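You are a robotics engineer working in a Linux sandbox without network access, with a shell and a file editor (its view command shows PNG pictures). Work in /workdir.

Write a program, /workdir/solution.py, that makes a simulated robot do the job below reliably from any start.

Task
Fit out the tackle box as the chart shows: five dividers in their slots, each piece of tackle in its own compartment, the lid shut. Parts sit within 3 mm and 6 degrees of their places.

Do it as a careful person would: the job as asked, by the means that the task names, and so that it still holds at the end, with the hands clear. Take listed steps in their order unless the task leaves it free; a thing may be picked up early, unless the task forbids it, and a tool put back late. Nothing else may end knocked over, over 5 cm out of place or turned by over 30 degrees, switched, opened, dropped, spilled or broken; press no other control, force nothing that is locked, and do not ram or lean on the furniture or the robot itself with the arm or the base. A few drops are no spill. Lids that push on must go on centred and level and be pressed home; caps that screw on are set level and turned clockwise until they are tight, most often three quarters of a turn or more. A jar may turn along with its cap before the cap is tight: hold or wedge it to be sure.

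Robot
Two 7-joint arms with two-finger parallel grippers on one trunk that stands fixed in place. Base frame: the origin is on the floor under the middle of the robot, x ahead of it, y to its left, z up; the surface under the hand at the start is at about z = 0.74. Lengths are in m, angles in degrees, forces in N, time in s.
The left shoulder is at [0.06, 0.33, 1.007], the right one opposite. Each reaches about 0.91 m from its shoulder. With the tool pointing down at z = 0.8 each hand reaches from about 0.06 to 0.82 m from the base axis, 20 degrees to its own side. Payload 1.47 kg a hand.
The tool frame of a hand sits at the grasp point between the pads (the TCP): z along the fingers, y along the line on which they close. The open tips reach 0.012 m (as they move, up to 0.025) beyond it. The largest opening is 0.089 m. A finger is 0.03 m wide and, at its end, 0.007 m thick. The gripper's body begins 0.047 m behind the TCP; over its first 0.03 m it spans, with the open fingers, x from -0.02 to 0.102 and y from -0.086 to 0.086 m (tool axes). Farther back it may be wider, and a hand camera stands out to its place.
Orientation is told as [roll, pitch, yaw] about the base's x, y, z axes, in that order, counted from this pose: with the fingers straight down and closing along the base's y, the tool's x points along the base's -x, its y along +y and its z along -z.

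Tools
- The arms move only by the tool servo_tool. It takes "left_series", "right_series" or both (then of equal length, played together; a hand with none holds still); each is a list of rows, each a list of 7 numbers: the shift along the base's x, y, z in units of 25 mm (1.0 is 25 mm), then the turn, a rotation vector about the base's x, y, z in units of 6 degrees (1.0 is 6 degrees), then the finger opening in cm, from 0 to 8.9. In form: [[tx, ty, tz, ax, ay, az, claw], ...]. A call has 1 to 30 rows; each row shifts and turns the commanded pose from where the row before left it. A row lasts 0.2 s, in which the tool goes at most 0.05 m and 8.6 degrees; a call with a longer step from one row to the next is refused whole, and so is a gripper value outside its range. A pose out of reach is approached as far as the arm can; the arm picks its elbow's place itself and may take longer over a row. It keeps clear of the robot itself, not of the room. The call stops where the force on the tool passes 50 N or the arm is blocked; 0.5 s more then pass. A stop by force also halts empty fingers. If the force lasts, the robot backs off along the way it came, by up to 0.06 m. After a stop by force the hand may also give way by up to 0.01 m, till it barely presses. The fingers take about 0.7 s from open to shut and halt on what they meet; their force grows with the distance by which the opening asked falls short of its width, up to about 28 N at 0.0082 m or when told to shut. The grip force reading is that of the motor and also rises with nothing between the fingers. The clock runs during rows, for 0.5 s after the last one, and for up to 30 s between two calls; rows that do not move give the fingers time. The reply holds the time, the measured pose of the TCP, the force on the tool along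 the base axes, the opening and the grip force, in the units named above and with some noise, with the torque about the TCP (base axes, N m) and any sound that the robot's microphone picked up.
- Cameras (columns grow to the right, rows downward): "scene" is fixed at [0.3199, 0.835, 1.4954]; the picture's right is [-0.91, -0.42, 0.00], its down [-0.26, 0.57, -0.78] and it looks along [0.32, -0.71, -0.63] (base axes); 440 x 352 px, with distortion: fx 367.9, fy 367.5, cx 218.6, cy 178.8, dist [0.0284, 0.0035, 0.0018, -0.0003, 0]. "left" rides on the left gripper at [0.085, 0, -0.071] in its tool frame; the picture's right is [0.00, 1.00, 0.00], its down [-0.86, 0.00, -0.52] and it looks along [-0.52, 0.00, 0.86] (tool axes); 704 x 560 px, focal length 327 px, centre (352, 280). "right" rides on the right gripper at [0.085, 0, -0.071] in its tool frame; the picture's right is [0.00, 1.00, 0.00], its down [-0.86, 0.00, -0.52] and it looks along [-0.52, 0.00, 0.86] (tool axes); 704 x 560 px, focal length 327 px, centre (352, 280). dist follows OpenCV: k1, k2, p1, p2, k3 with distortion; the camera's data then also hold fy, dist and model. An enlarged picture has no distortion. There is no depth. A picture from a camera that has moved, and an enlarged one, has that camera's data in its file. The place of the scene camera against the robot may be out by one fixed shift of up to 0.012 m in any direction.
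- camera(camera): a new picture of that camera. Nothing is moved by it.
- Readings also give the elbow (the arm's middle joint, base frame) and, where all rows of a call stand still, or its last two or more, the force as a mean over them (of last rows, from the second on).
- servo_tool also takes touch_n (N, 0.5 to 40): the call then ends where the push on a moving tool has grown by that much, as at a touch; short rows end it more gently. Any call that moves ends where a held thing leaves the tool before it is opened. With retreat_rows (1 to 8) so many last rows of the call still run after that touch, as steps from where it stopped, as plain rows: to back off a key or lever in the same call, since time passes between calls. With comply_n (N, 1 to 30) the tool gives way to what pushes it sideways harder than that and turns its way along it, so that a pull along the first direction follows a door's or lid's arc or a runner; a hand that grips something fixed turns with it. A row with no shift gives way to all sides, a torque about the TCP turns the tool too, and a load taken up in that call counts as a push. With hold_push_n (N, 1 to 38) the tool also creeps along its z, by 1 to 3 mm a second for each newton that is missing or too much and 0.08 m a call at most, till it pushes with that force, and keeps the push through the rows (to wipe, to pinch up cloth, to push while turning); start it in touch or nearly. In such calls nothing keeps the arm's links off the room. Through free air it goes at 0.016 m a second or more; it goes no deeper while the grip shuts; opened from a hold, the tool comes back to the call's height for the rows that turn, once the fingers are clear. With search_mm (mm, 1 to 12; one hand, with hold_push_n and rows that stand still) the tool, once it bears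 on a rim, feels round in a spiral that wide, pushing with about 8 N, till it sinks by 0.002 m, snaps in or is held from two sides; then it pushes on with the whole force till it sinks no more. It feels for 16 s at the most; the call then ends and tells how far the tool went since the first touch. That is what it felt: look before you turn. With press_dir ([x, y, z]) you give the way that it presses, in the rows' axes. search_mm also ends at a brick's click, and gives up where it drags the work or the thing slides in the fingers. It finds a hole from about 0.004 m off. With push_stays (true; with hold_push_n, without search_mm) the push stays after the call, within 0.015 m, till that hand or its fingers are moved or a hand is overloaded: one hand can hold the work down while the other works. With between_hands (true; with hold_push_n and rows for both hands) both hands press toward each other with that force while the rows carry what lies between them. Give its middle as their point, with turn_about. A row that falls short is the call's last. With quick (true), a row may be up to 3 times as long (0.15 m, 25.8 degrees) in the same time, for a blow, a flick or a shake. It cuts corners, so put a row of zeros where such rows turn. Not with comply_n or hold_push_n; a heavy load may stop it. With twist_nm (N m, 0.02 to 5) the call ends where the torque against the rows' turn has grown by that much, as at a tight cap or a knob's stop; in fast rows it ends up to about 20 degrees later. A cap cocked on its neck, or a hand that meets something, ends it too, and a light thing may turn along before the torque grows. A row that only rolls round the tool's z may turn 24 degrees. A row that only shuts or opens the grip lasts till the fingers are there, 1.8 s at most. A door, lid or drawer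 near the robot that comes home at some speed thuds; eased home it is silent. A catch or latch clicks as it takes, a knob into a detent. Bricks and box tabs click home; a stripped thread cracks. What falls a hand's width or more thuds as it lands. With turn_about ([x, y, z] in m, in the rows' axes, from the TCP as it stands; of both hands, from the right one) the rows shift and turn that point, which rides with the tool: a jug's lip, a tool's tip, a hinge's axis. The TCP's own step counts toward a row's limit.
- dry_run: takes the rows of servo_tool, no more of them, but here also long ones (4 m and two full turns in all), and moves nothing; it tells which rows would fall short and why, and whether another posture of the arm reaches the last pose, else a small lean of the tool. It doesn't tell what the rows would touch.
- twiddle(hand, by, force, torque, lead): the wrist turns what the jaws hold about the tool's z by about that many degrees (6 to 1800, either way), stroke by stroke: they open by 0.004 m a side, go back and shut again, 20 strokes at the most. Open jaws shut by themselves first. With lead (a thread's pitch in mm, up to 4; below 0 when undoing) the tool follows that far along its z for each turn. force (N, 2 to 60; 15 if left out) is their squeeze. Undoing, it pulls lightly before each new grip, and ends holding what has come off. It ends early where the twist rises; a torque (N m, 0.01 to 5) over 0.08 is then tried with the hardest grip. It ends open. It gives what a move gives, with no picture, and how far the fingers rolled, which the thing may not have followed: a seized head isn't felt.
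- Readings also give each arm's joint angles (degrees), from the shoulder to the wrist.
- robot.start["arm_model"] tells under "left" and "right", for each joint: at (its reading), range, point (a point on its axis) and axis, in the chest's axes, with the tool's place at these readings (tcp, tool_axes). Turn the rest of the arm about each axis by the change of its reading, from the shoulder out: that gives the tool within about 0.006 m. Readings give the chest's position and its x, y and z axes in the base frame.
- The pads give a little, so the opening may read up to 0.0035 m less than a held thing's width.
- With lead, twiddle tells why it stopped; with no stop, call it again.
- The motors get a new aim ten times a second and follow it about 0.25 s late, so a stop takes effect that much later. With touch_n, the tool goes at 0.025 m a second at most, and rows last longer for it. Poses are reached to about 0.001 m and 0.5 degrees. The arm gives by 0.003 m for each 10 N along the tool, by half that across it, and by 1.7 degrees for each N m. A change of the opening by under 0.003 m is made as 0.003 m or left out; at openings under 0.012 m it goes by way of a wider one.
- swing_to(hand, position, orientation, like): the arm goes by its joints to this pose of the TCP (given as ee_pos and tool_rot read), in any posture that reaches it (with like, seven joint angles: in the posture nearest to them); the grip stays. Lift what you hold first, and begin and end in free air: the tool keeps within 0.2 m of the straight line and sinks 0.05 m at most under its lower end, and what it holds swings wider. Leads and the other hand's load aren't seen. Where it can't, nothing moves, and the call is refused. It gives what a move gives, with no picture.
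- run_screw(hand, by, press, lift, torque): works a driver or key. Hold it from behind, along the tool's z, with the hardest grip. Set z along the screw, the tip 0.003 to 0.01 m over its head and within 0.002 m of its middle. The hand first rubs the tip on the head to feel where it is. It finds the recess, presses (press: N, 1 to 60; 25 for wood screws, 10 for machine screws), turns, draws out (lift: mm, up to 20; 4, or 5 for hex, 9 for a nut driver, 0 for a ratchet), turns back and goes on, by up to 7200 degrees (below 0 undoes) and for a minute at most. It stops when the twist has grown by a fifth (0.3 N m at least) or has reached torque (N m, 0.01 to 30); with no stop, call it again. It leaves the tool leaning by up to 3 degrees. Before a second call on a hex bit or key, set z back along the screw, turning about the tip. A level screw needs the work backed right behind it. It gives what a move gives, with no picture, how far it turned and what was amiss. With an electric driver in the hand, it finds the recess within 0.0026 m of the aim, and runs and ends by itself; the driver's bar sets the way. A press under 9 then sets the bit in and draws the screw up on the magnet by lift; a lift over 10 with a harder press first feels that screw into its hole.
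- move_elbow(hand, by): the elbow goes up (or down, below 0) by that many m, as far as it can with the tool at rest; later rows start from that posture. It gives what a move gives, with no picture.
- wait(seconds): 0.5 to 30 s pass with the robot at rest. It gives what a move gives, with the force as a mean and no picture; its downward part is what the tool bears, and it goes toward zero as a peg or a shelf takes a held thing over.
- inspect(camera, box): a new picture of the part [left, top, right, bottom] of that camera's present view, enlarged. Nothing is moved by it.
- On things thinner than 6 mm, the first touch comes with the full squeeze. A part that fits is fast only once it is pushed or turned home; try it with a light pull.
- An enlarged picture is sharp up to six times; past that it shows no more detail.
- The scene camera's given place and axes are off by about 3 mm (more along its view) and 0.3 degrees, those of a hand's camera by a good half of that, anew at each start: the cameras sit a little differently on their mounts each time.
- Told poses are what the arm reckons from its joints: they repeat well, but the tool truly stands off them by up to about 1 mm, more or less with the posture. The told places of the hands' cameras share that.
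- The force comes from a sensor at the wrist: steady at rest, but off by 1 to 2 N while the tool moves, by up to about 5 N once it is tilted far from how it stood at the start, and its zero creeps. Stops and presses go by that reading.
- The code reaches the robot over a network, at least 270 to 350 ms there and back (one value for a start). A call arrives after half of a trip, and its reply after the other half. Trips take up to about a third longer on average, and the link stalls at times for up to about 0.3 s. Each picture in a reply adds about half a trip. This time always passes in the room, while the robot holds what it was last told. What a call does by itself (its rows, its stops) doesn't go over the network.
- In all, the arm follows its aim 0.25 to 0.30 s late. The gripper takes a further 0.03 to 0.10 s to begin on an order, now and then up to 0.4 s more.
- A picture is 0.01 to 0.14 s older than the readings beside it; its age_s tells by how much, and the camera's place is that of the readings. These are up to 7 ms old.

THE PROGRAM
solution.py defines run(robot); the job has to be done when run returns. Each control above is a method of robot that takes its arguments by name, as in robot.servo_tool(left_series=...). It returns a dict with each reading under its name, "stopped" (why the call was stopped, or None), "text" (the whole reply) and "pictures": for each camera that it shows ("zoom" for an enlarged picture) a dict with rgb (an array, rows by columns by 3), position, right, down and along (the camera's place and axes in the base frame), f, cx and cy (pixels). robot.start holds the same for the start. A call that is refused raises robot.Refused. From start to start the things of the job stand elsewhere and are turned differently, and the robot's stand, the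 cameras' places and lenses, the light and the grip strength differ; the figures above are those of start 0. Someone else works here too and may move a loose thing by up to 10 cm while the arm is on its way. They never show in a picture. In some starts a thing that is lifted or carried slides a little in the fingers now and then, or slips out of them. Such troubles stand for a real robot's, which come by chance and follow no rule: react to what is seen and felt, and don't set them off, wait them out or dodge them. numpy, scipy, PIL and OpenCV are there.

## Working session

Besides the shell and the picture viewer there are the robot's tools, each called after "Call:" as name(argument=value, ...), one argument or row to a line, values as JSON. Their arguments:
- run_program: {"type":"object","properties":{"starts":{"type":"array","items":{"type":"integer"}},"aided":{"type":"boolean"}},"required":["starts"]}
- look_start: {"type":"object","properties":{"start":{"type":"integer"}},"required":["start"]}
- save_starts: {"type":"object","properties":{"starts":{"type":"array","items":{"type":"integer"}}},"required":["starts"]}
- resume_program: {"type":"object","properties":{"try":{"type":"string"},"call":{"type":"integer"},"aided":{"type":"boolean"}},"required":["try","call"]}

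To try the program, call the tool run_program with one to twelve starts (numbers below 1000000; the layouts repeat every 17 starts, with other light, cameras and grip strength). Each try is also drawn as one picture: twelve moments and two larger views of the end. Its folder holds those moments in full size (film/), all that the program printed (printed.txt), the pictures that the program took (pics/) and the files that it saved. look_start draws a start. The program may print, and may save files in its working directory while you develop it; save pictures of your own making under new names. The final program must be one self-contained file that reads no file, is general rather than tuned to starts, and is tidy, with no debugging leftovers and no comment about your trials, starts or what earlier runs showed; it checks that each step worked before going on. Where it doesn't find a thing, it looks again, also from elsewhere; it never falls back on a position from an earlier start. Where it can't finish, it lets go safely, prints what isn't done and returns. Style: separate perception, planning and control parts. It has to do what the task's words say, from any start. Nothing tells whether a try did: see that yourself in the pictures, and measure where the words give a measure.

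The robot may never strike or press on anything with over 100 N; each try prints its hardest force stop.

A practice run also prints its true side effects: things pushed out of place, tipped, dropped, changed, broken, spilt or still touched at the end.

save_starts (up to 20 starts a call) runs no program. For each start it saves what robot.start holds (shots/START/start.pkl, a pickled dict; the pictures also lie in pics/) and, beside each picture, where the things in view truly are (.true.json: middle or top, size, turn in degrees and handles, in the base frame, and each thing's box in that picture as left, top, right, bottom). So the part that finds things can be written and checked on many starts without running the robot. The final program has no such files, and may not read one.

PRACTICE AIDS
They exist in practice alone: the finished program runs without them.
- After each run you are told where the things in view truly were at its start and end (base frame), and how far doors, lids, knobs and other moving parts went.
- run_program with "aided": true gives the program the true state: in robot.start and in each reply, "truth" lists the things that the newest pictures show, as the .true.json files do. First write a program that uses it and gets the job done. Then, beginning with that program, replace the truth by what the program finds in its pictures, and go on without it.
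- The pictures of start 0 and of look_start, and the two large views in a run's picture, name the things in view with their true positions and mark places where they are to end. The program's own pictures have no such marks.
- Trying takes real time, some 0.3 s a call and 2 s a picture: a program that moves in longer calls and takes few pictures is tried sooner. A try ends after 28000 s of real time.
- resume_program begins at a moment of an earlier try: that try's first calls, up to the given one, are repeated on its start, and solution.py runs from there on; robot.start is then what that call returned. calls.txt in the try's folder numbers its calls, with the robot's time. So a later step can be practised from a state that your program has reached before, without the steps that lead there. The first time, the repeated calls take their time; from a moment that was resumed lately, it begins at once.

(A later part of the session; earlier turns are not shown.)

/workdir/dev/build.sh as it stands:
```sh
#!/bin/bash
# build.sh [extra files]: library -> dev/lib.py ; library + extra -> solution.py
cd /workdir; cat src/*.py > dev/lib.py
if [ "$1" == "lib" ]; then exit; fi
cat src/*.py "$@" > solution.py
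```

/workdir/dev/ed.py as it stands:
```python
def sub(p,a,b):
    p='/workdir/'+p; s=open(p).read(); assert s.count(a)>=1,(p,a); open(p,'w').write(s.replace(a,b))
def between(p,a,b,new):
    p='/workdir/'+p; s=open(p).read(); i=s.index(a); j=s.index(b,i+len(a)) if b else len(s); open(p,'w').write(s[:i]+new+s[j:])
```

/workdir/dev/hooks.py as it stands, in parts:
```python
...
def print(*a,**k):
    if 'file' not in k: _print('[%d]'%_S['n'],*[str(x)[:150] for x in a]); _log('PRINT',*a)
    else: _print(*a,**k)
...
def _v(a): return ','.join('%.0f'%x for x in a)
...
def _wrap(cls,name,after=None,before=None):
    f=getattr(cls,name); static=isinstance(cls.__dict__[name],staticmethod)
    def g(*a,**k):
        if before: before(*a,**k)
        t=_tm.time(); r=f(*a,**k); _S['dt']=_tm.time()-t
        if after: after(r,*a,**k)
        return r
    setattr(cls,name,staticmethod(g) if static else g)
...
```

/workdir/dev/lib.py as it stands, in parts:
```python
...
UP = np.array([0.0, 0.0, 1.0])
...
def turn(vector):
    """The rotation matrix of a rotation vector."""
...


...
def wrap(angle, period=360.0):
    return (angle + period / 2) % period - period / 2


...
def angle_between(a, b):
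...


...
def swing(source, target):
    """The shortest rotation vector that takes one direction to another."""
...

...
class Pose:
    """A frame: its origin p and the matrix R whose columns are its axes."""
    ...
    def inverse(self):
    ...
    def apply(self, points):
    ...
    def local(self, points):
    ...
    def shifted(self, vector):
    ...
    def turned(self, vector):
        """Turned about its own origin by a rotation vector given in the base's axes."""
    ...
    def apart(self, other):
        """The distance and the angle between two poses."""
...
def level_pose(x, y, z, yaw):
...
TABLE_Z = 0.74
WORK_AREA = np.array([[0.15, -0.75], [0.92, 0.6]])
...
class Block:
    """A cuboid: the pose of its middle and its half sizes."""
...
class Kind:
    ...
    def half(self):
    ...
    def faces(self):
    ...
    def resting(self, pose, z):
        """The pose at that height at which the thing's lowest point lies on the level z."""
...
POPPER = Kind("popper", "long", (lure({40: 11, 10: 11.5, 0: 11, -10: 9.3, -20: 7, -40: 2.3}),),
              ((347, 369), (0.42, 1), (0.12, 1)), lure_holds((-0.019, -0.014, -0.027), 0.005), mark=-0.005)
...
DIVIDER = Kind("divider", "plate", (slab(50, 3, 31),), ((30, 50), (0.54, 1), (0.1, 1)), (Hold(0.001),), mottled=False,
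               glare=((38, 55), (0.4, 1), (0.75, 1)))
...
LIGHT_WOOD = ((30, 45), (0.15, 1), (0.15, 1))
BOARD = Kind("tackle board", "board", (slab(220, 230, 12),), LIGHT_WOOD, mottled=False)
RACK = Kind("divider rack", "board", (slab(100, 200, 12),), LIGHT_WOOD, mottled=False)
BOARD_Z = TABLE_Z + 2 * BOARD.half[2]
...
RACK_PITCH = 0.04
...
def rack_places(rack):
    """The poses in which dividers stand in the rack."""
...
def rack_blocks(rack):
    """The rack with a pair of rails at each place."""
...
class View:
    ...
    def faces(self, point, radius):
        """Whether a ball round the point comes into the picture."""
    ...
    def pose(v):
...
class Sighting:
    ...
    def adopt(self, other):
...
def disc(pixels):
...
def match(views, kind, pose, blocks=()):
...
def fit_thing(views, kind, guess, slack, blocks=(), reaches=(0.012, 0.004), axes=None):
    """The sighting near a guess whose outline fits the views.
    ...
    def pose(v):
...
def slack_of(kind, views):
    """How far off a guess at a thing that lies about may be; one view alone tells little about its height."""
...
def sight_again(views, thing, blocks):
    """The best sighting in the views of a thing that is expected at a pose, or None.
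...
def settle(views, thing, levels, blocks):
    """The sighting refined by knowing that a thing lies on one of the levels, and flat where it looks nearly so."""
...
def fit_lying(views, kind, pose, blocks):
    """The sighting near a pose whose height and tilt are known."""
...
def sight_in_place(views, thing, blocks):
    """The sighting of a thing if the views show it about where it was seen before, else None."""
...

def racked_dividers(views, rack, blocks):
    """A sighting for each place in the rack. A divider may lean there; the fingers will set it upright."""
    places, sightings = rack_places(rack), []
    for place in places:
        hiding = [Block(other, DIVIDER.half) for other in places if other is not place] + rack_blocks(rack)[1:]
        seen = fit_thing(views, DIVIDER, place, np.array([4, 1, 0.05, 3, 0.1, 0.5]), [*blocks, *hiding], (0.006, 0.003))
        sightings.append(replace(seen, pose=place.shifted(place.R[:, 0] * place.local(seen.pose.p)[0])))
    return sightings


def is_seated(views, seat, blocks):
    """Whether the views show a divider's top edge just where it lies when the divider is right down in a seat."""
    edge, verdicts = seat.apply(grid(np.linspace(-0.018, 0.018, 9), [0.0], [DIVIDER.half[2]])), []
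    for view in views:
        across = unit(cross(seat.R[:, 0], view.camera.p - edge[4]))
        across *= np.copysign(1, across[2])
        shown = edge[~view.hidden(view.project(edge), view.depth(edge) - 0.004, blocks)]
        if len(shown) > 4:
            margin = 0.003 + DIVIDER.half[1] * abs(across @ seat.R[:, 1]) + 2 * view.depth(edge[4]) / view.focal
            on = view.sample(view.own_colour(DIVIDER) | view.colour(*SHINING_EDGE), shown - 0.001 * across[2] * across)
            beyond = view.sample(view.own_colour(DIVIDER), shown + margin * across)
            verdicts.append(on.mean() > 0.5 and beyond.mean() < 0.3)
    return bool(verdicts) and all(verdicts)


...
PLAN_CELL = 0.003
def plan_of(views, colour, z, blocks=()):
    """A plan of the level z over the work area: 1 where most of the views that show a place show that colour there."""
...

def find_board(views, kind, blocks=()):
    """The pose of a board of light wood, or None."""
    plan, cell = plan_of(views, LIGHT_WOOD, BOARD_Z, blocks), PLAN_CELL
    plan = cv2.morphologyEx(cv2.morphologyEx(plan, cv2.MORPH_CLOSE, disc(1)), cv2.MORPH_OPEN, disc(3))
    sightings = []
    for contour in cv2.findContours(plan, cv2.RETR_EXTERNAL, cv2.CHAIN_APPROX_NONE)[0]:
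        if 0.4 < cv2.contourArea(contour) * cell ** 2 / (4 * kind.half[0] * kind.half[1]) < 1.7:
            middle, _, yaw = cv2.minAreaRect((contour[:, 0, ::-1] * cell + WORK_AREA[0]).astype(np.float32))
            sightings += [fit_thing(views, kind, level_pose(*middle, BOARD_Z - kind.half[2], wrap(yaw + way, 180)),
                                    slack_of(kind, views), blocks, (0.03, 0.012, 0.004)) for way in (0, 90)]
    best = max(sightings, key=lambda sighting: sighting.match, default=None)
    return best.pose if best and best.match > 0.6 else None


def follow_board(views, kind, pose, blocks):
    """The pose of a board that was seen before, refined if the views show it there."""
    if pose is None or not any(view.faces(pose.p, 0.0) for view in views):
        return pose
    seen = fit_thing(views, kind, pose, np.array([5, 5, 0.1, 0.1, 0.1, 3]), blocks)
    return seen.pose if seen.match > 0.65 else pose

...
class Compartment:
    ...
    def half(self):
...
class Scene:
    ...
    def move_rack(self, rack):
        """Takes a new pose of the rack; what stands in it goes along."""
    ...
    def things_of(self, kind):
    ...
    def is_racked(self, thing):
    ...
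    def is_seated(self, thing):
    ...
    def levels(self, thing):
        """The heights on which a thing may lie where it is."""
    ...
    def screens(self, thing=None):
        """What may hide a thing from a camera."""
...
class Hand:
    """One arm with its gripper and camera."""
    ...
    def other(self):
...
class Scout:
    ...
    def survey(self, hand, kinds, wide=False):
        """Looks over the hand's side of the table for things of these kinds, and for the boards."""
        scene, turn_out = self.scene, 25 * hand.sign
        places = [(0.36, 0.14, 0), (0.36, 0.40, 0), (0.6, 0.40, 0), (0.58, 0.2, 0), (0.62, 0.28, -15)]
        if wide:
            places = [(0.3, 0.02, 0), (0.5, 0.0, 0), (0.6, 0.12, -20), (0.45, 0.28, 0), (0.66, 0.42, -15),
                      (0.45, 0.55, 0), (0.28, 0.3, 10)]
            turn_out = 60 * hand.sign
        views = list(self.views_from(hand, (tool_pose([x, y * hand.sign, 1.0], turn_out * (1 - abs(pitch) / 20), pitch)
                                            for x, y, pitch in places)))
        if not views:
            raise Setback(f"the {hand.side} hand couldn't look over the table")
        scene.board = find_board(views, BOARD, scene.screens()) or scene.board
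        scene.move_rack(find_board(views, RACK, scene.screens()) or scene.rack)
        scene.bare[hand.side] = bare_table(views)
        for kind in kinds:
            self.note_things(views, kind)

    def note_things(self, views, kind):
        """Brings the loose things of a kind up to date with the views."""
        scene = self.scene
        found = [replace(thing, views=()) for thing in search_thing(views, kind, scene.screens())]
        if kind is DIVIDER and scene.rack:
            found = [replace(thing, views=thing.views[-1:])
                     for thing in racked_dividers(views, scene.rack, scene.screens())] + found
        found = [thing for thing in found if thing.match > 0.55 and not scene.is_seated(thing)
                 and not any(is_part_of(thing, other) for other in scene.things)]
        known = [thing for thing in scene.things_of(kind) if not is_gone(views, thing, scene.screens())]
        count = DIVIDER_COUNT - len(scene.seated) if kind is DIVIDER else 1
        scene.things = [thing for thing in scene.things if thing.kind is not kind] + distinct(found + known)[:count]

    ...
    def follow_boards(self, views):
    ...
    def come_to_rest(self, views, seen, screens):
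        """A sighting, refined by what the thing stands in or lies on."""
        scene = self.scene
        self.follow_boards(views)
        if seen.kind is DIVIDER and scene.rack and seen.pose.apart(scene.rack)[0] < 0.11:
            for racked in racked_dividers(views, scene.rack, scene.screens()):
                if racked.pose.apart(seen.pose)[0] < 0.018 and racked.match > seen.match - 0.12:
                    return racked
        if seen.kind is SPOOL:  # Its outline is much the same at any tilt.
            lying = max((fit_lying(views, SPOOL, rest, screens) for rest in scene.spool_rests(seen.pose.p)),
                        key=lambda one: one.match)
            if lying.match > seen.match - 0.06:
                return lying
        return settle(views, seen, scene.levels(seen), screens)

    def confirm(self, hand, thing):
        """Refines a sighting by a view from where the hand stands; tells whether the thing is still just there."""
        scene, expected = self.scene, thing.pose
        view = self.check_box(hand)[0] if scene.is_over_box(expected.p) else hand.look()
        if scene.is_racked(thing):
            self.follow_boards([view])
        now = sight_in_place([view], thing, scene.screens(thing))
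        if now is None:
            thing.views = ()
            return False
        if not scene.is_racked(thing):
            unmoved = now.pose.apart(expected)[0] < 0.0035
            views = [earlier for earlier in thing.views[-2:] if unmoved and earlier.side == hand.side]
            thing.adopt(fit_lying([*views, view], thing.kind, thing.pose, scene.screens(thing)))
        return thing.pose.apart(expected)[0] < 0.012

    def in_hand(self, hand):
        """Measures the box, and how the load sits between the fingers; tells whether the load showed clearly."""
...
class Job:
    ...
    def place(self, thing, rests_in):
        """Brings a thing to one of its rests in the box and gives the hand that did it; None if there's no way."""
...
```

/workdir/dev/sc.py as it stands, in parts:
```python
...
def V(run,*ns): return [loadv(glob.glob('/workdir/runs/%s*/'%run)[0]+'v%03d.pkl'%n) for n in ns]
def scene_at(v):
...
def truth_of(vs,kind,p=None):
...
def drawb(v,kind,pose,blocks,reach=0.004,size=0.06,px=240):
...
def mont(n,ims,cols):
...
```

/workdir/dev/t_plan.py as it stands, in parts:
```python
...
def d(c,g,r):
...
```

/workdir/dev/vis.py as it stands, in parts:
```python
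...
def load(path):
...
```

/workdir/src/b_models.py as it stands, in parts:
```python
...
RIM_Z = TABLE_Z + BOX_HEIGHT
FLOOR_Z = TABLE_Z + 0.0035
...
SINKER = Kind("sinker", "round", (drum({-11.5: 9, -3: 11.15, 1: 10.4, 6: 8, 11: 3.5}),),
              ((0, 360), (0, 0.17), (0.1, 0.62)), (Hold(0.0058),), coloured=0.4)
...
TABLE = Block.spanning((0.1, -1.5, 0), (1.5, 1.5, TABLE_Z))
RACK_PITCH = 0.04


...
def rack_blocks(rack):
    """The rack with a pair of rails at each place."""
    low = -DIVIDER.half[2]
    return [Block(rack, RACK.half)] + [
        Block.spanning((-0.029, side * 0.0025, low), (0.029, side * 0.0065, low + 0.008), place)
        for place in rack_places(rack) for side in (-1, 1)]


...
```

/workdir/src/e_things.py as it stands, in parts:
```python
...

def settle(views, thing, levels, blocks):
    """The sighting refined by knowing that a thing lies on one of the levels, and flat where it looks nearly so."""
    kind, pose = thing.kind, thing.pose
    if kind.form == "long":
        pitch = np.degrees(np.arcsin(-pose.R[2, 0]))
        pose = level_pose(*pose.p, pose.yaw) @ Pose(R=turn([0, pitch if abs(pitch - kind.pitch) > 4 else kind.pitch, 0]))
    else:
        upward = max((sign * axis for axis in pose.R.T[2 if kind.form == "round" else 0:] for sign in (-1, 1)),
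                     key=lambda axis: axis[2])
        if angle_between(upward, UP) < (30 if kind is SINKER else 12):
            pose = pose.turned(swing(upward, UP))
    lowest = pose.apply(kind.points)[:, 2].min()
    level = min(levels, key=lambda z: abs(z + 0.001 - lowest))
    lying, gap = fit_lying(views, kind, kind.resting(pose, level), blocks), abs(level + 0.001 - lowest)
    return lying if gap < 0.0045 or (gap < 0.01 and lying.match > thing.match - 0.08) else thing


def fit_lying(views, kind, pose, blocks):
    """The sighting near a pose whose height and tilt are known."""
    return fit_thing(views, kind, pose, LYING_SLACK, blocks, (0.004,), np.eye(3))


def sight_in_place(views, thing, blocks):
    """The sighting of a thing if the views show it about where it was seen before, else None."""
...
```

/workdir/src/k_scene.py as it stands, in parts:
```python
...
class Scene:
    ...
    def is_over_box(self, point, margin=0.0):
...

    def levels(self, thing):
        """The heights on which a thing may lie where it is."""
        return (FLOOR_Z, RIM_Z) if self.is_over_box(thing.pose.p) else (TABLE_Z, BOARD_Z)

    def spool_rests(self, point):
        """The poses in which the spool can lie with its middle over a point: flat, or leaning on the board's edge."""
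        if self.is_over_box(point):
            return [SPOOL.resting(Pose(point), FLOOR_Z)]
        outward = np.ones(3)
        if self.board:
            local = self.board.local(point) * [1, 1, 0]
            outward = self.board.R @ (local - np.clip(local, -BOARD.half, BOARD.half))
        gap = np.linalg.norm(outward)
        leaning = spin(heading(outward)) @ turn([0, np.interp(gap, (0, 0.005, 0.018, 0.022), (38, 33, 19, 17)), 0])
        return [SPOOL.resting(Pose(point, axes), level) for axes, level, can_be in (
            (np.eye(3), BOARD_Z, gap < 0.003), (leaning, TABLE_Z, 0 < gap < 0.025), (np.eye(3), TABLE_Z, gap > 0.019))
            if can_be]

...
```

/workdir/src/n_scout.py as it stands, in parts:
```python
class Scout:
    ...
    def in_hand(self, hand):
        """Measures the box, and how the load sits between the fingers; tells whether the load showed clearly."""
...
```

View /workdir/dev/a.png

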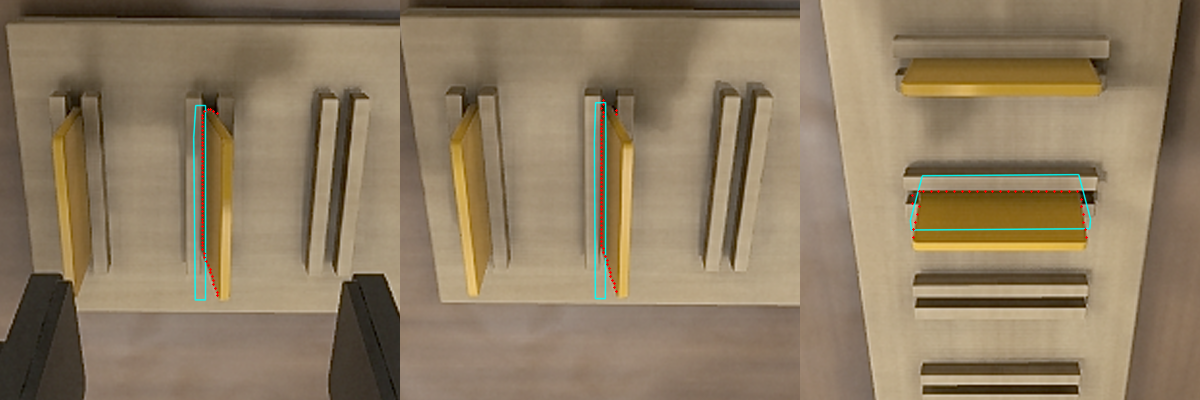

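```bash
cd /workdir && python3 - <<'E'
import sys; sys.path.insert(0,'/workdir/dev')
from ed import *
between('src/e_things.py','def racked_dividers(views, rack, blocks):','def is_seated(views','''def sight_racked(views, rack, place, blocks):
    """The sighting of a divider at a place in the rack. It may lean there; the fingers will set it upright."""
    blocks = [*blocks, *rack_blocks(rack)[1:],
              *(Block(other, DIVIDER.half) for other in rack_places(rack) if other.apart(place)[0] > RACK_PITCH / 2)]
    foot = Pose(np.array([0, 0, 0.004 - DIVIDER.half[2]]))
    guess = max((place @ foot @ Pose(R=turn([lean, 0, 0])) @ foot.inverse() for lean in (0, -10, 10)),
                key=lambda pose: match(views, DIVIDER, pose, blocks))
    seen = fit_thing(views, DIVIDER, guess, np.array([4, 1, 0.05, 3, 0.1, 0.5]), blocks, (0.006, 0.003))
    return replace(seen, pose=place.shifted(place.R[:, 0] * place.local(seen.pose.p)[0]))


''')
between('src/e_things.py','def find_board(views, kind, blocks=()):','def follow_board(','''def find_board(views, kind, known, blocks):
    """The pose of a board of light wood: the known one, if any, unless the views clearly show another."""
    plan, cell = plan_of(views, LIGHT_WOOD, BOARD_Z, blocks), PLAN_CELL
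    plan = cv2.morphologyEx(cv2.morphologyEx(plan, cv2.MORPH_CLOSE, disc(1)), cv2.MORPH_OPEN, disc(3))
    sightings = []
    for contour in cv2.findContours(plan, cv2.RETR_EXTERNAL, cv2.CHAIN_APPROX_NONE)[0]:
        if 0.4 < cv2.contourArea(contour) * cell ** 2 / (4 * kind.half[0] * kind.half[1]) < 1.7:
            middle, _, yaw = cv2.minAreaRect((contour[:, 0, ::-1] * cell + WORK_AREA[0]).astype(np.float32))
            sightings += [fit_thing(views, kind, level_pose(*middle, BOARD_Z - kind.half[2], wrap(yaw + way, 180)),
                                    slack_of(kind, views), blocks, (0.03, 0.012, 0.004)) for way in (0, 90)]
    best, least = max(sightings, key=lambda sighting: sighting.match, default=None), 0.6
    if best and known is not None and best.pose.apart(known)[0] > 0.01:
        facing = [view for view in views if view.faces(known.p, kind.half.max())]
        least = max(least, match(facing, kind, known, blocks) + 0.1 if facing else 0.0)
    return best.pose if best and best.match > least else known


''')
sub('src/n_scout.py','''        scene.board = find_board(views, BOARD, scene.screens()) or scene.board
        scene.move_rack(find_board(views, RACK, scene.screens()) or scene.rack)
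''','''        scene.board = find_board(views, BOARD, scene.board, scene.screens())
        scene.move_rack(find_board(views, RACK, scene.rack, scene.screens()))
''')
sub('src/n_scout.py','''            found = [replace(thing, views=thing.views[-1:])
                     for thing in racked_dividers(views, scene.rack, scene.screens())] + found
''','''            racked = [sight_racked(views, scene.rack, place, scene.screens()) for place in rack_places(scene.rack)]
            found = [replace(thing, views=thing.views[-1:]) for thing in racked] + found
''')
sub('src/n_scout.py','''        if seen.kind is DIVIDER and scene.rack and seen.pose.apart(scene.rack)[0] < 0.11:
            for racked in racked_dividers(views, scene.rack, scene.screens()):
                if racked.pose.apart(seen.pose)[0] < 0.018 and racked.match > seen.match - 0.12:
                    return racked
''','''        for place in rack_places(scene.rack) if seen.kind is DIVIDER and scene.rack else ():
            if place.apart(seen.pose)[0] < 0.018:
                racked = sight_racked(views, scene.rack, place, scene.screens())
                if racked.match > seen.match - 0.12:
                    return racked
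''')
sub('src/n_scout.py','''        if scene.is_racked(thing):
            self.follow_boards([view])
        now = sight_in_place([view], thing, scene.screens(thing))
        if now is None:
            thing.views = ()
            return False
        if not scene.is_racked(thing):
            unmoved = now.pose.apart(expected)[0] < 0.0035
            views = [earlier for earlier in thing.views[-2:] if unmoved and earlier.side == hand.side]
            thing.adopt(fit_lying([*views, view], thing.kind, thing.pose, scene.screens(thing)))
        return thing.pose.apart(expected)[0] < 0.012
''','''        if scene.is_racked(thing):
            self.follow_boards([view])
            if sight_racked([view], scene.rack, thing.pose, scene.screens()).match > 0.25:
                return thing.pose.apart(expected)[0] < 0.012
        now = sight_in_place([view], thing, scene.screens(thing))
        if now is None or scene.is_racked(thing):
            thing.views = ()
            return False
        unmoved = now.pose.apart(expected)[0] < 0.0035
        views = [earlier for earlier in thing.views[-2:] if unmoved and earlier.side == hand.side]
        thing.adopt(fit_lying([*views, view], thing.kind, thing.pose, scene.screens(thing)))
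        return thing.pose.apart(expected)[0] < 0.012
''')
E
grep -n "racked_dividers\|find_board" src/*.py dev/*.py | grep -v "^dev/lib.py"; dev/build.sh lib
cat > dev/t_rack.py <<'E'
from sc import *
import re,sys
# all confirm views of racked dividers in the runs: match by sight_racked at occupied and empty places
for run in sys.argv[1:]:
    log=open(glob.glob('/workdir/runs/%s*/log.txt'%run)[0]).read().split('\n')
    for i,l in enumerate(log):
        if ' confirm ' in l and any('choose divider' in x for x in log[max(0,i-4):i]):
            n=int(re.match(r'\[(\d+)',l).group(1))
            try: v=V(run,n)[0]
            except Exception as e: continue
            sc=scene_at(v)
            rack=follow_board([v],RACK,sc.rack,sc.screens())
            tool=Pose(*v.d['tool']); place=min(rack_places(rack),key=lambda p:np.linalg.norm((p.p-tool.p)[:2]))
            out=[]
            for p in rack_places(rack):
                t=truth_of([v],DIVIDER,p.p); there=t and np.linalg.norm(np.array(t['centre'])-p.p)<.012
                out.append('%s%.2f%s'%('*' if p.apart(place)[0]<.01 else '',sight_racked([v],rack,p,sc.screens()).match,'D%d'%t['tilt'] if there else ''))
            print(run,n,l.split('confirm')[1][:6],' '.join(out))
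E
python3 dev/t_rack.py 032_start26 032_start20 032_start25 031_start21
```

```text
src/e_things.py:357:def find_board(views, kind, known, blocks):
src/n_scout.py:174:        scene.board = find_board(views, BOARD, scene.board, scene.screens())
src/n_scout.py:175:        scene.move_rack(find_board(views, RACK, scene.rack, scene.screens()))
dev/t_rack.py:10:    print([(round(r.match,2),r.pose.p.round(3)) for r in racked_dividers(group,rack,sc.screens())])
dev/t_search.py:14:    t0=time.time(); r=find_board(SV,BOARD,blocks); print('board',desc(r,[t for t in truth(s) if 'tackle board' in t['name']][0]),'%.1f'%(time.time()-t0))
dev/t_search.py:16:    r=find_board(LV,RACK,blocks); print('rack',desc(r,[t for t in truth(s) if 'divider board' in t['name']][0]))
032_start26 45  True  *0.75D0 0.86D0 0.88D0 0.87D0 0.86D0
032_start26 71  True  0.15 *0.71D0 0.88D0 0.84D10 0.82D10
032_start26 90  True  0.26 0.05 *0.87D8 0.18D10 0.89D0
032_start26 111  False 0.18 0.26 0.13 *0.89D10 0.88D0
032_start26 123  True  0.16 0.20 0.16 *0.88D10 0.88D0
032_start26 144  False 0.09 0.17 0.23 0.06 *0.32D0
032_start26 153  True  0.07 0.13 0.26 0.11 *0.22D0
032_start20 48  True  *0.83D0 0.83D0 0.85D0 0.85D0 0.85D0
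032_start20 69  True  0.00 *0.74D0 0.84D0 0.84D0 0.86D0
032_start20 88  True  0.20 0.00 *0.84D0 0.86D0 0.86D0
032_start20 109  True  0.13 0.05 0.00 *0.73D0 0.87D0
032_start20 130  True  0.08 0.04 0.01 0.00 *0.69D0
032_start25 47  True  *0.61D0 0.86D0 0.86D0 0.80D0 0.81D0
032_start25 68  True  0.11 *0.80D0 0.87D0 0.84D0 0.83D0
032_start25 87  True  0.21 0.13 *0.78D0 0.88D0 0.86D0
032_start25 108  True  0.07 0.18 0.12 *0.76D0 0.87D0
032_start25 129  True  0.04 0.08 0.19 0.08 *0.84D0
031_start21 44  True  *0.82D0 0.87D0 0.87D0 0.85D0 0.85D0
031_start21 65  True  0.00 *0.83D0 0.83D0 0.82D0 0.84D0
031_start21 84  True  0.17 0.00 *0.82D0 0.84D0 0.82D0
031_start21 117  True  0.11 0.14 0.01 *0.84D0 0.88D0
031_start21 138  True  0.04 0.11 0.13 0.01 *0.84D0
```

```bash
cd /workdir && python3 - <<'E'
import sys; sys.path.insert(0,'/workdir/dev')
from ed import *
between('src/n_scout.py','''        if scene.is_racked(thing):
            self.follow_boards([view])''','''    def in_hand(''','''        if scene.is_racked(thing):
            self.follow_boards([view])
            shows = sight_racked([view], scene.rack, thing.pose, scene.screens()).match > 0.45
        else:
            shows = sight_in_place([view], thing, scene.screens(thing))
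            if shows:
                unmoved = shows.pose.apart(expected)[0] < 0.0035
                views = [earlier for earlier in thing.views[-2:] if unmoved and earlier.side == hand.side]
                thing.adopt(fit_lying([*views, view], thing.kind, thing.pose, scene.screens(thing)))
        if not shows:
            thing.views = ()
        return bool(shows) and thing.pose.apart(expected)[0] < 0.012

''')
E
dev/build.sh lib; dev/build.sh dev/hooks.py; cat > dev/t_a.py <<'E'
from sc import *
vs=V('032_start26',277,280,283)
ims=[]
sc=scene_at(vs[2]); th=sc.things_of(POPPER)[0]; print(th.pose.p,th.pose.yaw, truth_of(vs,POPPER))
for v in vs: ims.append(drawb(v,POPPER,th.pose,sc.screens(th),px=400,size=.09))
mont('dev/a.png',ims,3)
E
python3 dev/t_a.py
```

```text
[ 0.69628069 -0.45212307  0.75795906] -24.905894580009253 {'name': 'red popper lure', 'centre': [0.693, -0.447, 0.76], 'size': [0.08, 0.023, 0.016], 'yaw': 166.0, 'tilt': 0, 'foot_top_z': [0.752, 0.768]}
```

View /workdir/dev/a.png

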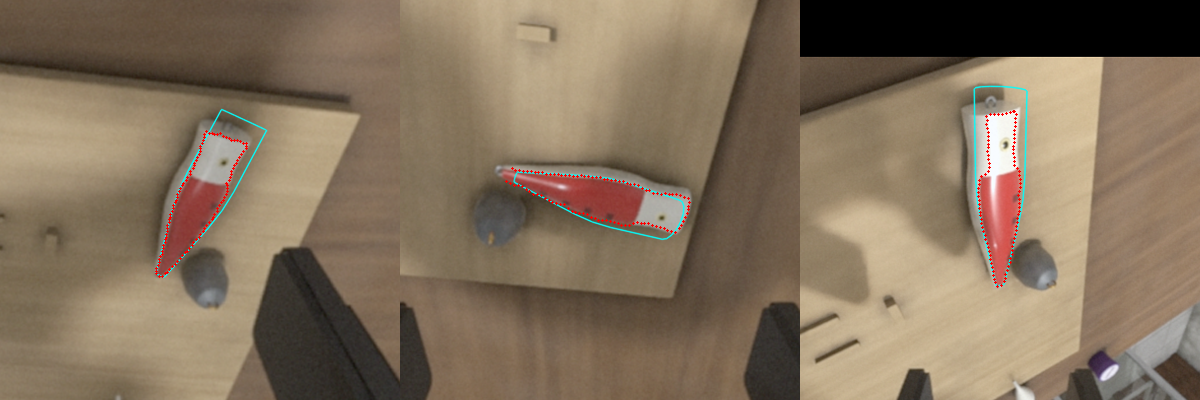

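```bash
cd /workdir && cat > dev/t_a.py <<'E'
from sc import *
vs=V('032_start26',277,280)
sc=scene_at(vs[1]); th=sc.things_of(POPPER)[0]; print(th.pose.p,th.pose.yaw, truth_of(vs,POPPER))
s=sight_again(vs,th,sc.screens(th)); print(s.match,s.pose.p,s.pose.yaw,s.pose.R[2])
st=settle(vs,s,sc.levels(s),sc.screens(th)); print(st.match,st.pose.p,st.pose.yaw,st.pose.R[2])
for lv in (TABLE_Z,BOARD_Z):
    f=fit_lying(vs,POPPER,POPPER.resting(level_pose(*s.pose.p,s.pose.yaw),lv),sc.screens(th)); print(f.match,f.pose.p,f.pose.yaw)
    f=fit_lying(vs,POPPER,f.pose,sc.screens(th)); print(f.match,f.pose.p,f.pose.yaw)
ims=[drawb(v,POPPER,x.pose,sc.screens(th),px=300,size=.07) for x in (s,st,f) for v in vs]
mont('dev/a.png',ims,6)
E
python3 dev/t_a.py; cat dev/reg.py; ls runs
```

```text
[ 0.68952501 -0.45082451  0.75598028] -17.82358283786805 {'name': 'red popper lure', 'centre': [0.693, -0.447, 0.76], 'size': [0.08, 0.023, 0.016], 'yaw': 166.0, 'tilt': 0, 'foot_top_z': [0.752, 0.768]}
0.7848379775644543 [ 0.69056427 -0.45292061  0.75167993] -23.627453058461235 [-0.26452423  0.04486952  0.96333466]
0.7578763739180521 [ 0.69628069 -0.45212307  0.75795906] -24.905894579837014 [-2.64519355e-01  4.27371301e-05  9.64380376e-01]
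0.7802215709707606 [ 0.68660782 -0.45230498  0.74800039] -15.679600061820727
0.7713269441670367 [ 0.68700955 -0.45221885  0.7480015 ] -14.561602126392268
0.7479905766595977 [ 0.69282705 -0.45087138  0.75999868] -18.293195522928258
0.7551161092523766 [ 0.69296738 -0.45062414  0.75999792] -17.748568218619493
import os; os.environ['OMP_NUM_THREADS']='1'; os.environ['OPENBLAS_NUM_THREADS']='1'
from sc import *
import re, multiprocessing as mp, pickle
cv2.setNumThreads(1)
def err(kind,pose,t):
    d=(pose.p-t['centre'])*1000
    y=0 if kind.form=='round' else wrap(pose.yaw-t['yaw']-(90 if kind is DIVIDER else 180),180 if kind is DIVIDER else 360)
    return d,y
def one(a):
    run,name,ns=a; kind=KN[name]; vs=V(run,*ns)
    if not vs[0].d['truth']: return None
    sc=scene_at(vs[-1]); c=sc.things_of(kind)
    if not c: return None
    th=min(c,key=lambda t:np.linalg.norm(t.pose.p-vs[-1].d['tool'][0])); t=truth_of(vs,kind,th.pose.p)
    s=sight_again(vs,th,sc.screens(th))
    if s is None or t is None: return (run,name,ns,0,np.zeros(3),0,t and t['tilt'],0,0)
    s=settle(vs,s,sc.levels(s),sc.screens(th)); d,y=err(kind,s.pose,t)
    return (run,name,ns,s.match,d,y,t['tilt'],d@spin(s.pose.yaw)[:,0],sc.is_over_box(s.pose.p))
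def fp(a):
    run,ns,name=a; kind=KN[name]; vs=V(run,*ns); sc=scene_at(vs[-1]); t=truth_of(vs,kind)
    r=search_thing(vs,kind,sc.screens())
    good=[x.match for x in r if t and np.linalg.norm(x.pose.p-t['centre'])<0.012]; bad=[x.match for x in r if not t or np.linalg.norm(x.pose.p-t['centre'])>0.025]
    return name,max(good,default=0),max(bad,default=0),run,ns[-1]
if __name__=='__main__':
    runs=sys.argv[2:] or ['025_start4','025_start12','025_start13','025_start15']; jobs=[]; sv=[]
    for run in runs:
        have=sorted(int(f[1:-4]) for f in os.listdir('/workdir/runs/'+run) if f.endswith('.pkl') and f[0]=='v'); seen=set()
        for l in open('/workdir/runs/%s/log.txt'%run):
            m=re.search(r'inspect True (.*?) m\d.*\[(\d+), (\d+)\]',l)
            if m and m[1]!='divider' and sum(j[:2]==(run,m[1]) for j in jobs)<3: jobs.append((run,m[1],(int(m[2]),int(m[3]))))
            m=re.search(r'\[(\d+) .*survey right False',l)
            if m and sum(j[0]==run for j in sv)<16: sv+=[(run,[n for n in have if n<=int(m[1])][-5:],k.name) for k in TACKLE]
    with mp.Pool(os.cpu_count()) as p:
        if 'i' in sys.argv[1]:
            R=[r for r in p.map(one,jobs) if r]
            for k in TACKLE:
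                q=[r for r in R if r[1]==k.name]
                print(k.name,len(q),'m',' '.join('%.2f'%r[3] for r in q),'| xy',' '.join('%.0f'%np.linalg.norm(r[4][:2]) for r in q),'| along',' '.join('%.1f%s'%(r[7],'b'*int(r[8])) for r in q) if k.form=='long' else '')
        if 's' in sys.argv[1]:
            R=p.map(fp,sv)
            for k in TACKLE:
                q=[r for r in R if r[0]==k.name]; print(k.name,'true',' '.join('%.2f'%r[1] for r in q),'| false',' '.join('%.2f'%r[2] for r in q))
002_start1
003_start5
004_start5
005_start2
006_start10
007_start0
007_start1
007_start4
007_start6
008_start2
009_start2
010_start2
011_start2
012_start2
012_start5
013_start2
014_start2
015_start2
016_start2
016_start5
017_start2
018_start2
019_start4
019_start5
020_start4
021_start4
022_start4
023_start4
024_start4
025_start12
025_start13
025_start15
025_start4
026_start13
027_start13
028_start2
029_start13
029_start17
029_start18
029_start19
030_start17
031_start20
031_start21
031_start22
031_start23
031_start24
031_start34
032_start20
032_start25
032_start26
032_start34
```

View /workdir/dev/a.png

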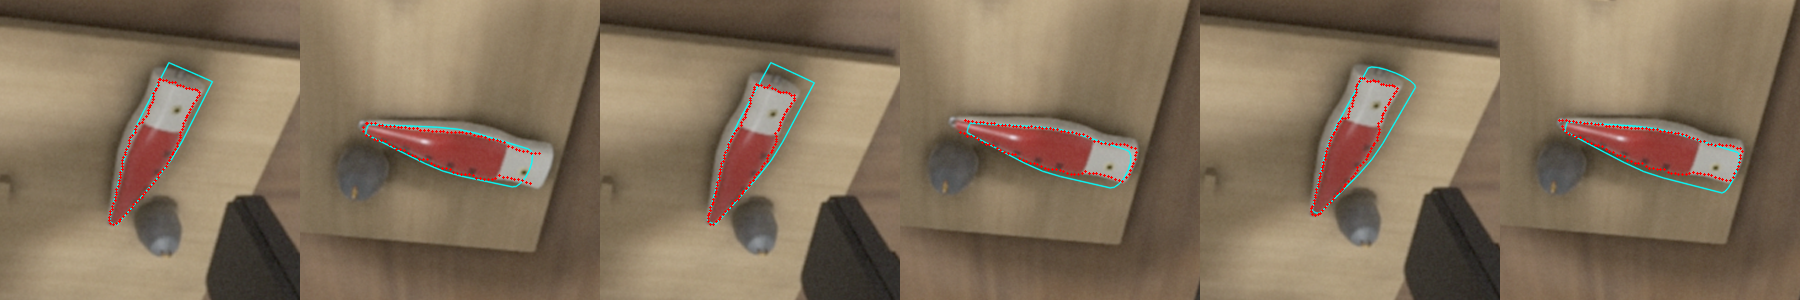

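```bash
cd /workdir && python3 dev/reg.py i 032_start26 032_start25 032_start20 032_start34 031_start21 > /tmp/before.txt; python3 - <<'E'
import sys; sys.path.insert(0,'/workdir/dev')
from ed import *
between('src/e_things.py','def settle(views','def fit_lying(','''def settle(views, thing, levels, blocks):
    """The sighting refined by knowing that a thing lies on one of the levels, and flat where it looks nearly so."""
    kind, pose = thing.kind, thing.pose
    if kind.form == "long":
        flat, pitched = (level_pose(*pose.p, pose.yaw) @ Pose(R=turn([0, pitch, 0]))
                         for pitch in (kind.pitch, np.degrees(np.arcsin(-pose.R[2, 0]))))
        pose = pitched if pitched.apart(flat)[1] > 4 else flat
        if len(levels) == 1:
            lying = fit_lying(views, kind, kind.resting(flat, levels[0]), blocks)
            if lying.match > thing.match - 0.05:
                return lying
    else:
        upward = max((sign * axis for axis in pose.R.T[2 if kind.form == "round" else 0:] for sign in (-1, 1)),
                     key=lambda axis: axis[2])
        if angle_between(upward, UP) < (30 if kind is SINKER else 12):
            pose = pose.turned(swing(upward, UP))
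    lowest = pose.apply(kind.points)[:, 2].min()
    level = min(levels, key=lambda z: abs(z + 0.001 - lowest))
    lying, gap = fit_lying(views, kind, kind.resting(pose, level), blocks), abs(level + 0.001 - lowest)
    return lying if gap < 0.0045 or (gap < 0.01 and lying.match > thing.match - 0.08) else thing


''')
between('src/k_scene.py','    def levels(self, thing):','    def spool_rests(','''    def levels(self, thing):
        """The heights on which a thing may lie where it is."""
        def over(board, kind, margin):
            points = board.local(thing.pose.apply(thing.kind.rough_skin))
            return (np.abs(points[:, :2]) < kind.half[:2] + margin).all(1)

        if self.is_over_box(thing.pose.p):
            return FLOOR_Z, RIM_Z
        if self.rack is None or over(self.rack, RACK, 0.005).any():
            return TABLE_Z, BOARD_Z, BOARD_Z + RAIL_HEIGHT
        if self.board and over(self.board, BOARD, 0.0).all():
            return (BOARD_Z,)
        return (TABLE_Z, BOARD_Z) if self.board is None or over(self.board, BOARD, 0.005).any() else (TABLE_Z,)

''')
sub('src/b_models.py','RACK_PITCH = 0.04\n','RACK_PITCH, RAIL_HEIGHT = 0.04, 0.008\n')
sub('src/b_models.py','(0.029, side * 0.0065, low + 0.008), place)','(0.029, side * 0.0065, low + RAIL_HEIGHT), place)')
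E
dev/build.sh lib; python3 dev/reg.py i 032_start26 032_start25 032_start20 032_start34 031_start21 > /tmp/after.txt; cat /tmp/before.txt; echo; cat /tmp/after.txt
```

```text
minnow 10 m 0.85 0.81 0.86 0.74 0.83 0.86 0.81 0.72 0.84 0.83 | xy 2 1 1 4 1 4 2 1 2 1 | along -1.9 -0.3b -0.8 -3.6b 0.3 -3.5b -1.5 0.7b -1.0 -1.0b
pencil 11 m 0.86 0.76 0.86 0.78 0.86 0.81 0.85 0.85 0.78 0.88 0.83 | xy 0 0 0 1 1 1 1 0 1 1 1 | along 0.4 -0.4b -0.1 0.8b 0.2 1.2b -1.1 0.0 -1.0b 1.0 1.5b
crank 13 m 0.87 0.80 0.89 0.85 0.85 0.87 0.75 0.89 0.79 0.78 0.87 0.83 0.79 | xy 1 1 2 3 2 2 3 3 1 2 1 2 3 | along 0.4 -0.1b 1.1 0.7b 1.3b 1.6 -0.7b 2.0 -0.3b -0.3b 0.4 1.1b 2.9b
popper 11 m 0.92 0.76 0.86 0.81 0.86 0.89 0.83 0.90 0.82 0.92 0.85 | xy 1 6 1 1 0 1 2 0 4 1 3 | along 0.3 5.1 0.6 1.0 -0.2b 0.5 -1.5b -0.2 -3.5b -0.8 -3.2b
sinker 12 m 0.87 0.64 0.85 0.61 0.81 0.86 0.79 0.88 0.68 0.86 0.61 0.63 | xy 0 6 1 4 2 2 4 1 2 0 4 6 | along 
bead tub 13 m 0.84 0.82 0.81 0.85 0.87 0.84 0.87 0.81 0.90 0.78 0.88 0.87 0.82 | xy 1 1 1 0 1 2 1 1 1 2 0 0 2 | along 
float 10 m 0.80 0.71 0.81 0.75 0.76 0.80 0.80 0.78 0.85 0.75 | xy 1 3 1 3 0 1 0 3 1 3 | along 0.8 -2.8b -1.0 -3.1b 0.4 -0.5b -0.5 -2.5b 0.0 -2.7b
leader spool 10 m 0.87 0.85 0.87 0.85 0.90 0.83 0.90 0.85 0.90 0.85 | xy 0 1 1 2 1 3 0 2 1 0 | along 

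minnow 10 m 0.85 0.81 0.86 0.74 0.83 0.86 0.81 0.72 0.84 0.83 | xy 2 1 1 4 1 4 2 1 2 1 | along -1.9 -0.3b -0.8 -3.6b 0.3 -3.5b -1.5 0.7b -1.0 -1.0b
pencil 11 m 0.86 0.76 0.86 0.78 0.86 0.81 0.85 0.85 0.78 0.88 0.83 | xy 0 0 0 1 1 1 1 0 1 1 1 | along 0.4 -0.4b -0.1 0.8b 0.2 1.2b -1.1 0.0 -1.0b 1.0 1.5b
crank 13 m 0.87 0.80 0.89 0.85 0.85 0.87 0.75 0.89 0.79 0.78 0.87 0.83 0.79 | xy 1 1 2 3 2 2 3 3 1 2 1 2 3 | along 0.4 -0.1b 1.1 0.7b 1.3b 1.6 -0.7b 2.0 -0.3b -0.3b 0.4 1.1b 2.9b
popper 11 m 0.92 0.75 0.86 0.81 0.86 0.89 0.83 0.90 0.82 0.92 0.85 | xy 1 4 1 1 0 1 2 0 4 1 3 | along 0.3 1.1 0.6 1.0 -0.2b 0.5 -1.5b -0.2 -3.5b -0.8 -3.2b
sinker 12 m 0.87 0.64 0.85 0.61 0.81 0.86 0.79 0.88 0.68 0.86 0.61 0.63 | xy 0 6 1 4 2 2 4 1 2 0 4 6 | along 
bead tub 13 m 0.84 0.82 0.81 0.85 0.87 0.84 0.87 0.81 0.90 0.78 0.88 0.87 0.82 | xy 1 1 1 0 1 2 1 1 1 2 0 0 2 | along 
float 10 m 0.80 0.71 0.81 0.75 0.76 0.80 0.80 0.78 0.85 0.75 | xy 1 3 1 3 0 1 0 3 1 3 | along 0.8 -2.8b -1.0 -3.1b 0.4 -0.5b -0.5 -2.5b 0.0 -2.7b
leader spool 10 m 0.87 0.85 0.87 0.85 0.90 0.83 0.90 0.85 0.90 0.85 | xy 0 1 1 2 1 3 0 2 1 0 | along 
```

```bash
cd /workdir && cat > dev/x34.py <<'E'
# injected drops
import random as _rnd, zlib as _z
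_D=dict(n=0,at=None,rng=None,P=0.3,MAX=4)
def _armed(r,s,h,t,g): pass
def _arm(s,h,t,g):
    if _D['rng'] is None: _D['rng']=_rnd.Random(_z.crc32(s.rig.left.first_picture['rgb'].tobytes())+_D.get('salt',0))
    rng=_D['rng']; _D['at']=None
    if _D['n']<_D['MAX'] and rng.random()<_D['P'] and not _D.get('just'): _D['at']=rng.choice([0,1,1,1,2]); _D['just']=True
    else: _D['just']=False
_wrap(Handler,'pick',None,_arm)
_play=Hand.play
def _p(self,poses,gaps,**o):
    if self.load is not None and _D['at'] is not None and len(poses)>2 and not o:
        if _D['at']==0:
            k=_D['rng'].randrange(len(poses)//2 if self.pose.p[2]<.8 else 0,len(poses)); _D['at']=None; _D['n']+=1
            print('DROP',self.load.kind.name,'at',_v((poses[k]@self.load.pose).p*1000))
            poses=list(poses[:k+3]); poses+=[poses[-1]]*5; gaps=[0.]*k+[self.load.width+.012]*3+[0.]*20
            _play(self,poses,gaps[:len(poses)]); return 'dropped'
        _D['at']-=1
    return _play(self,poses,gaps,**o)
Hand.play=_p
E
dev/build.sh dev/hooks.py dev/x34.py
```

```text
(no output)
```

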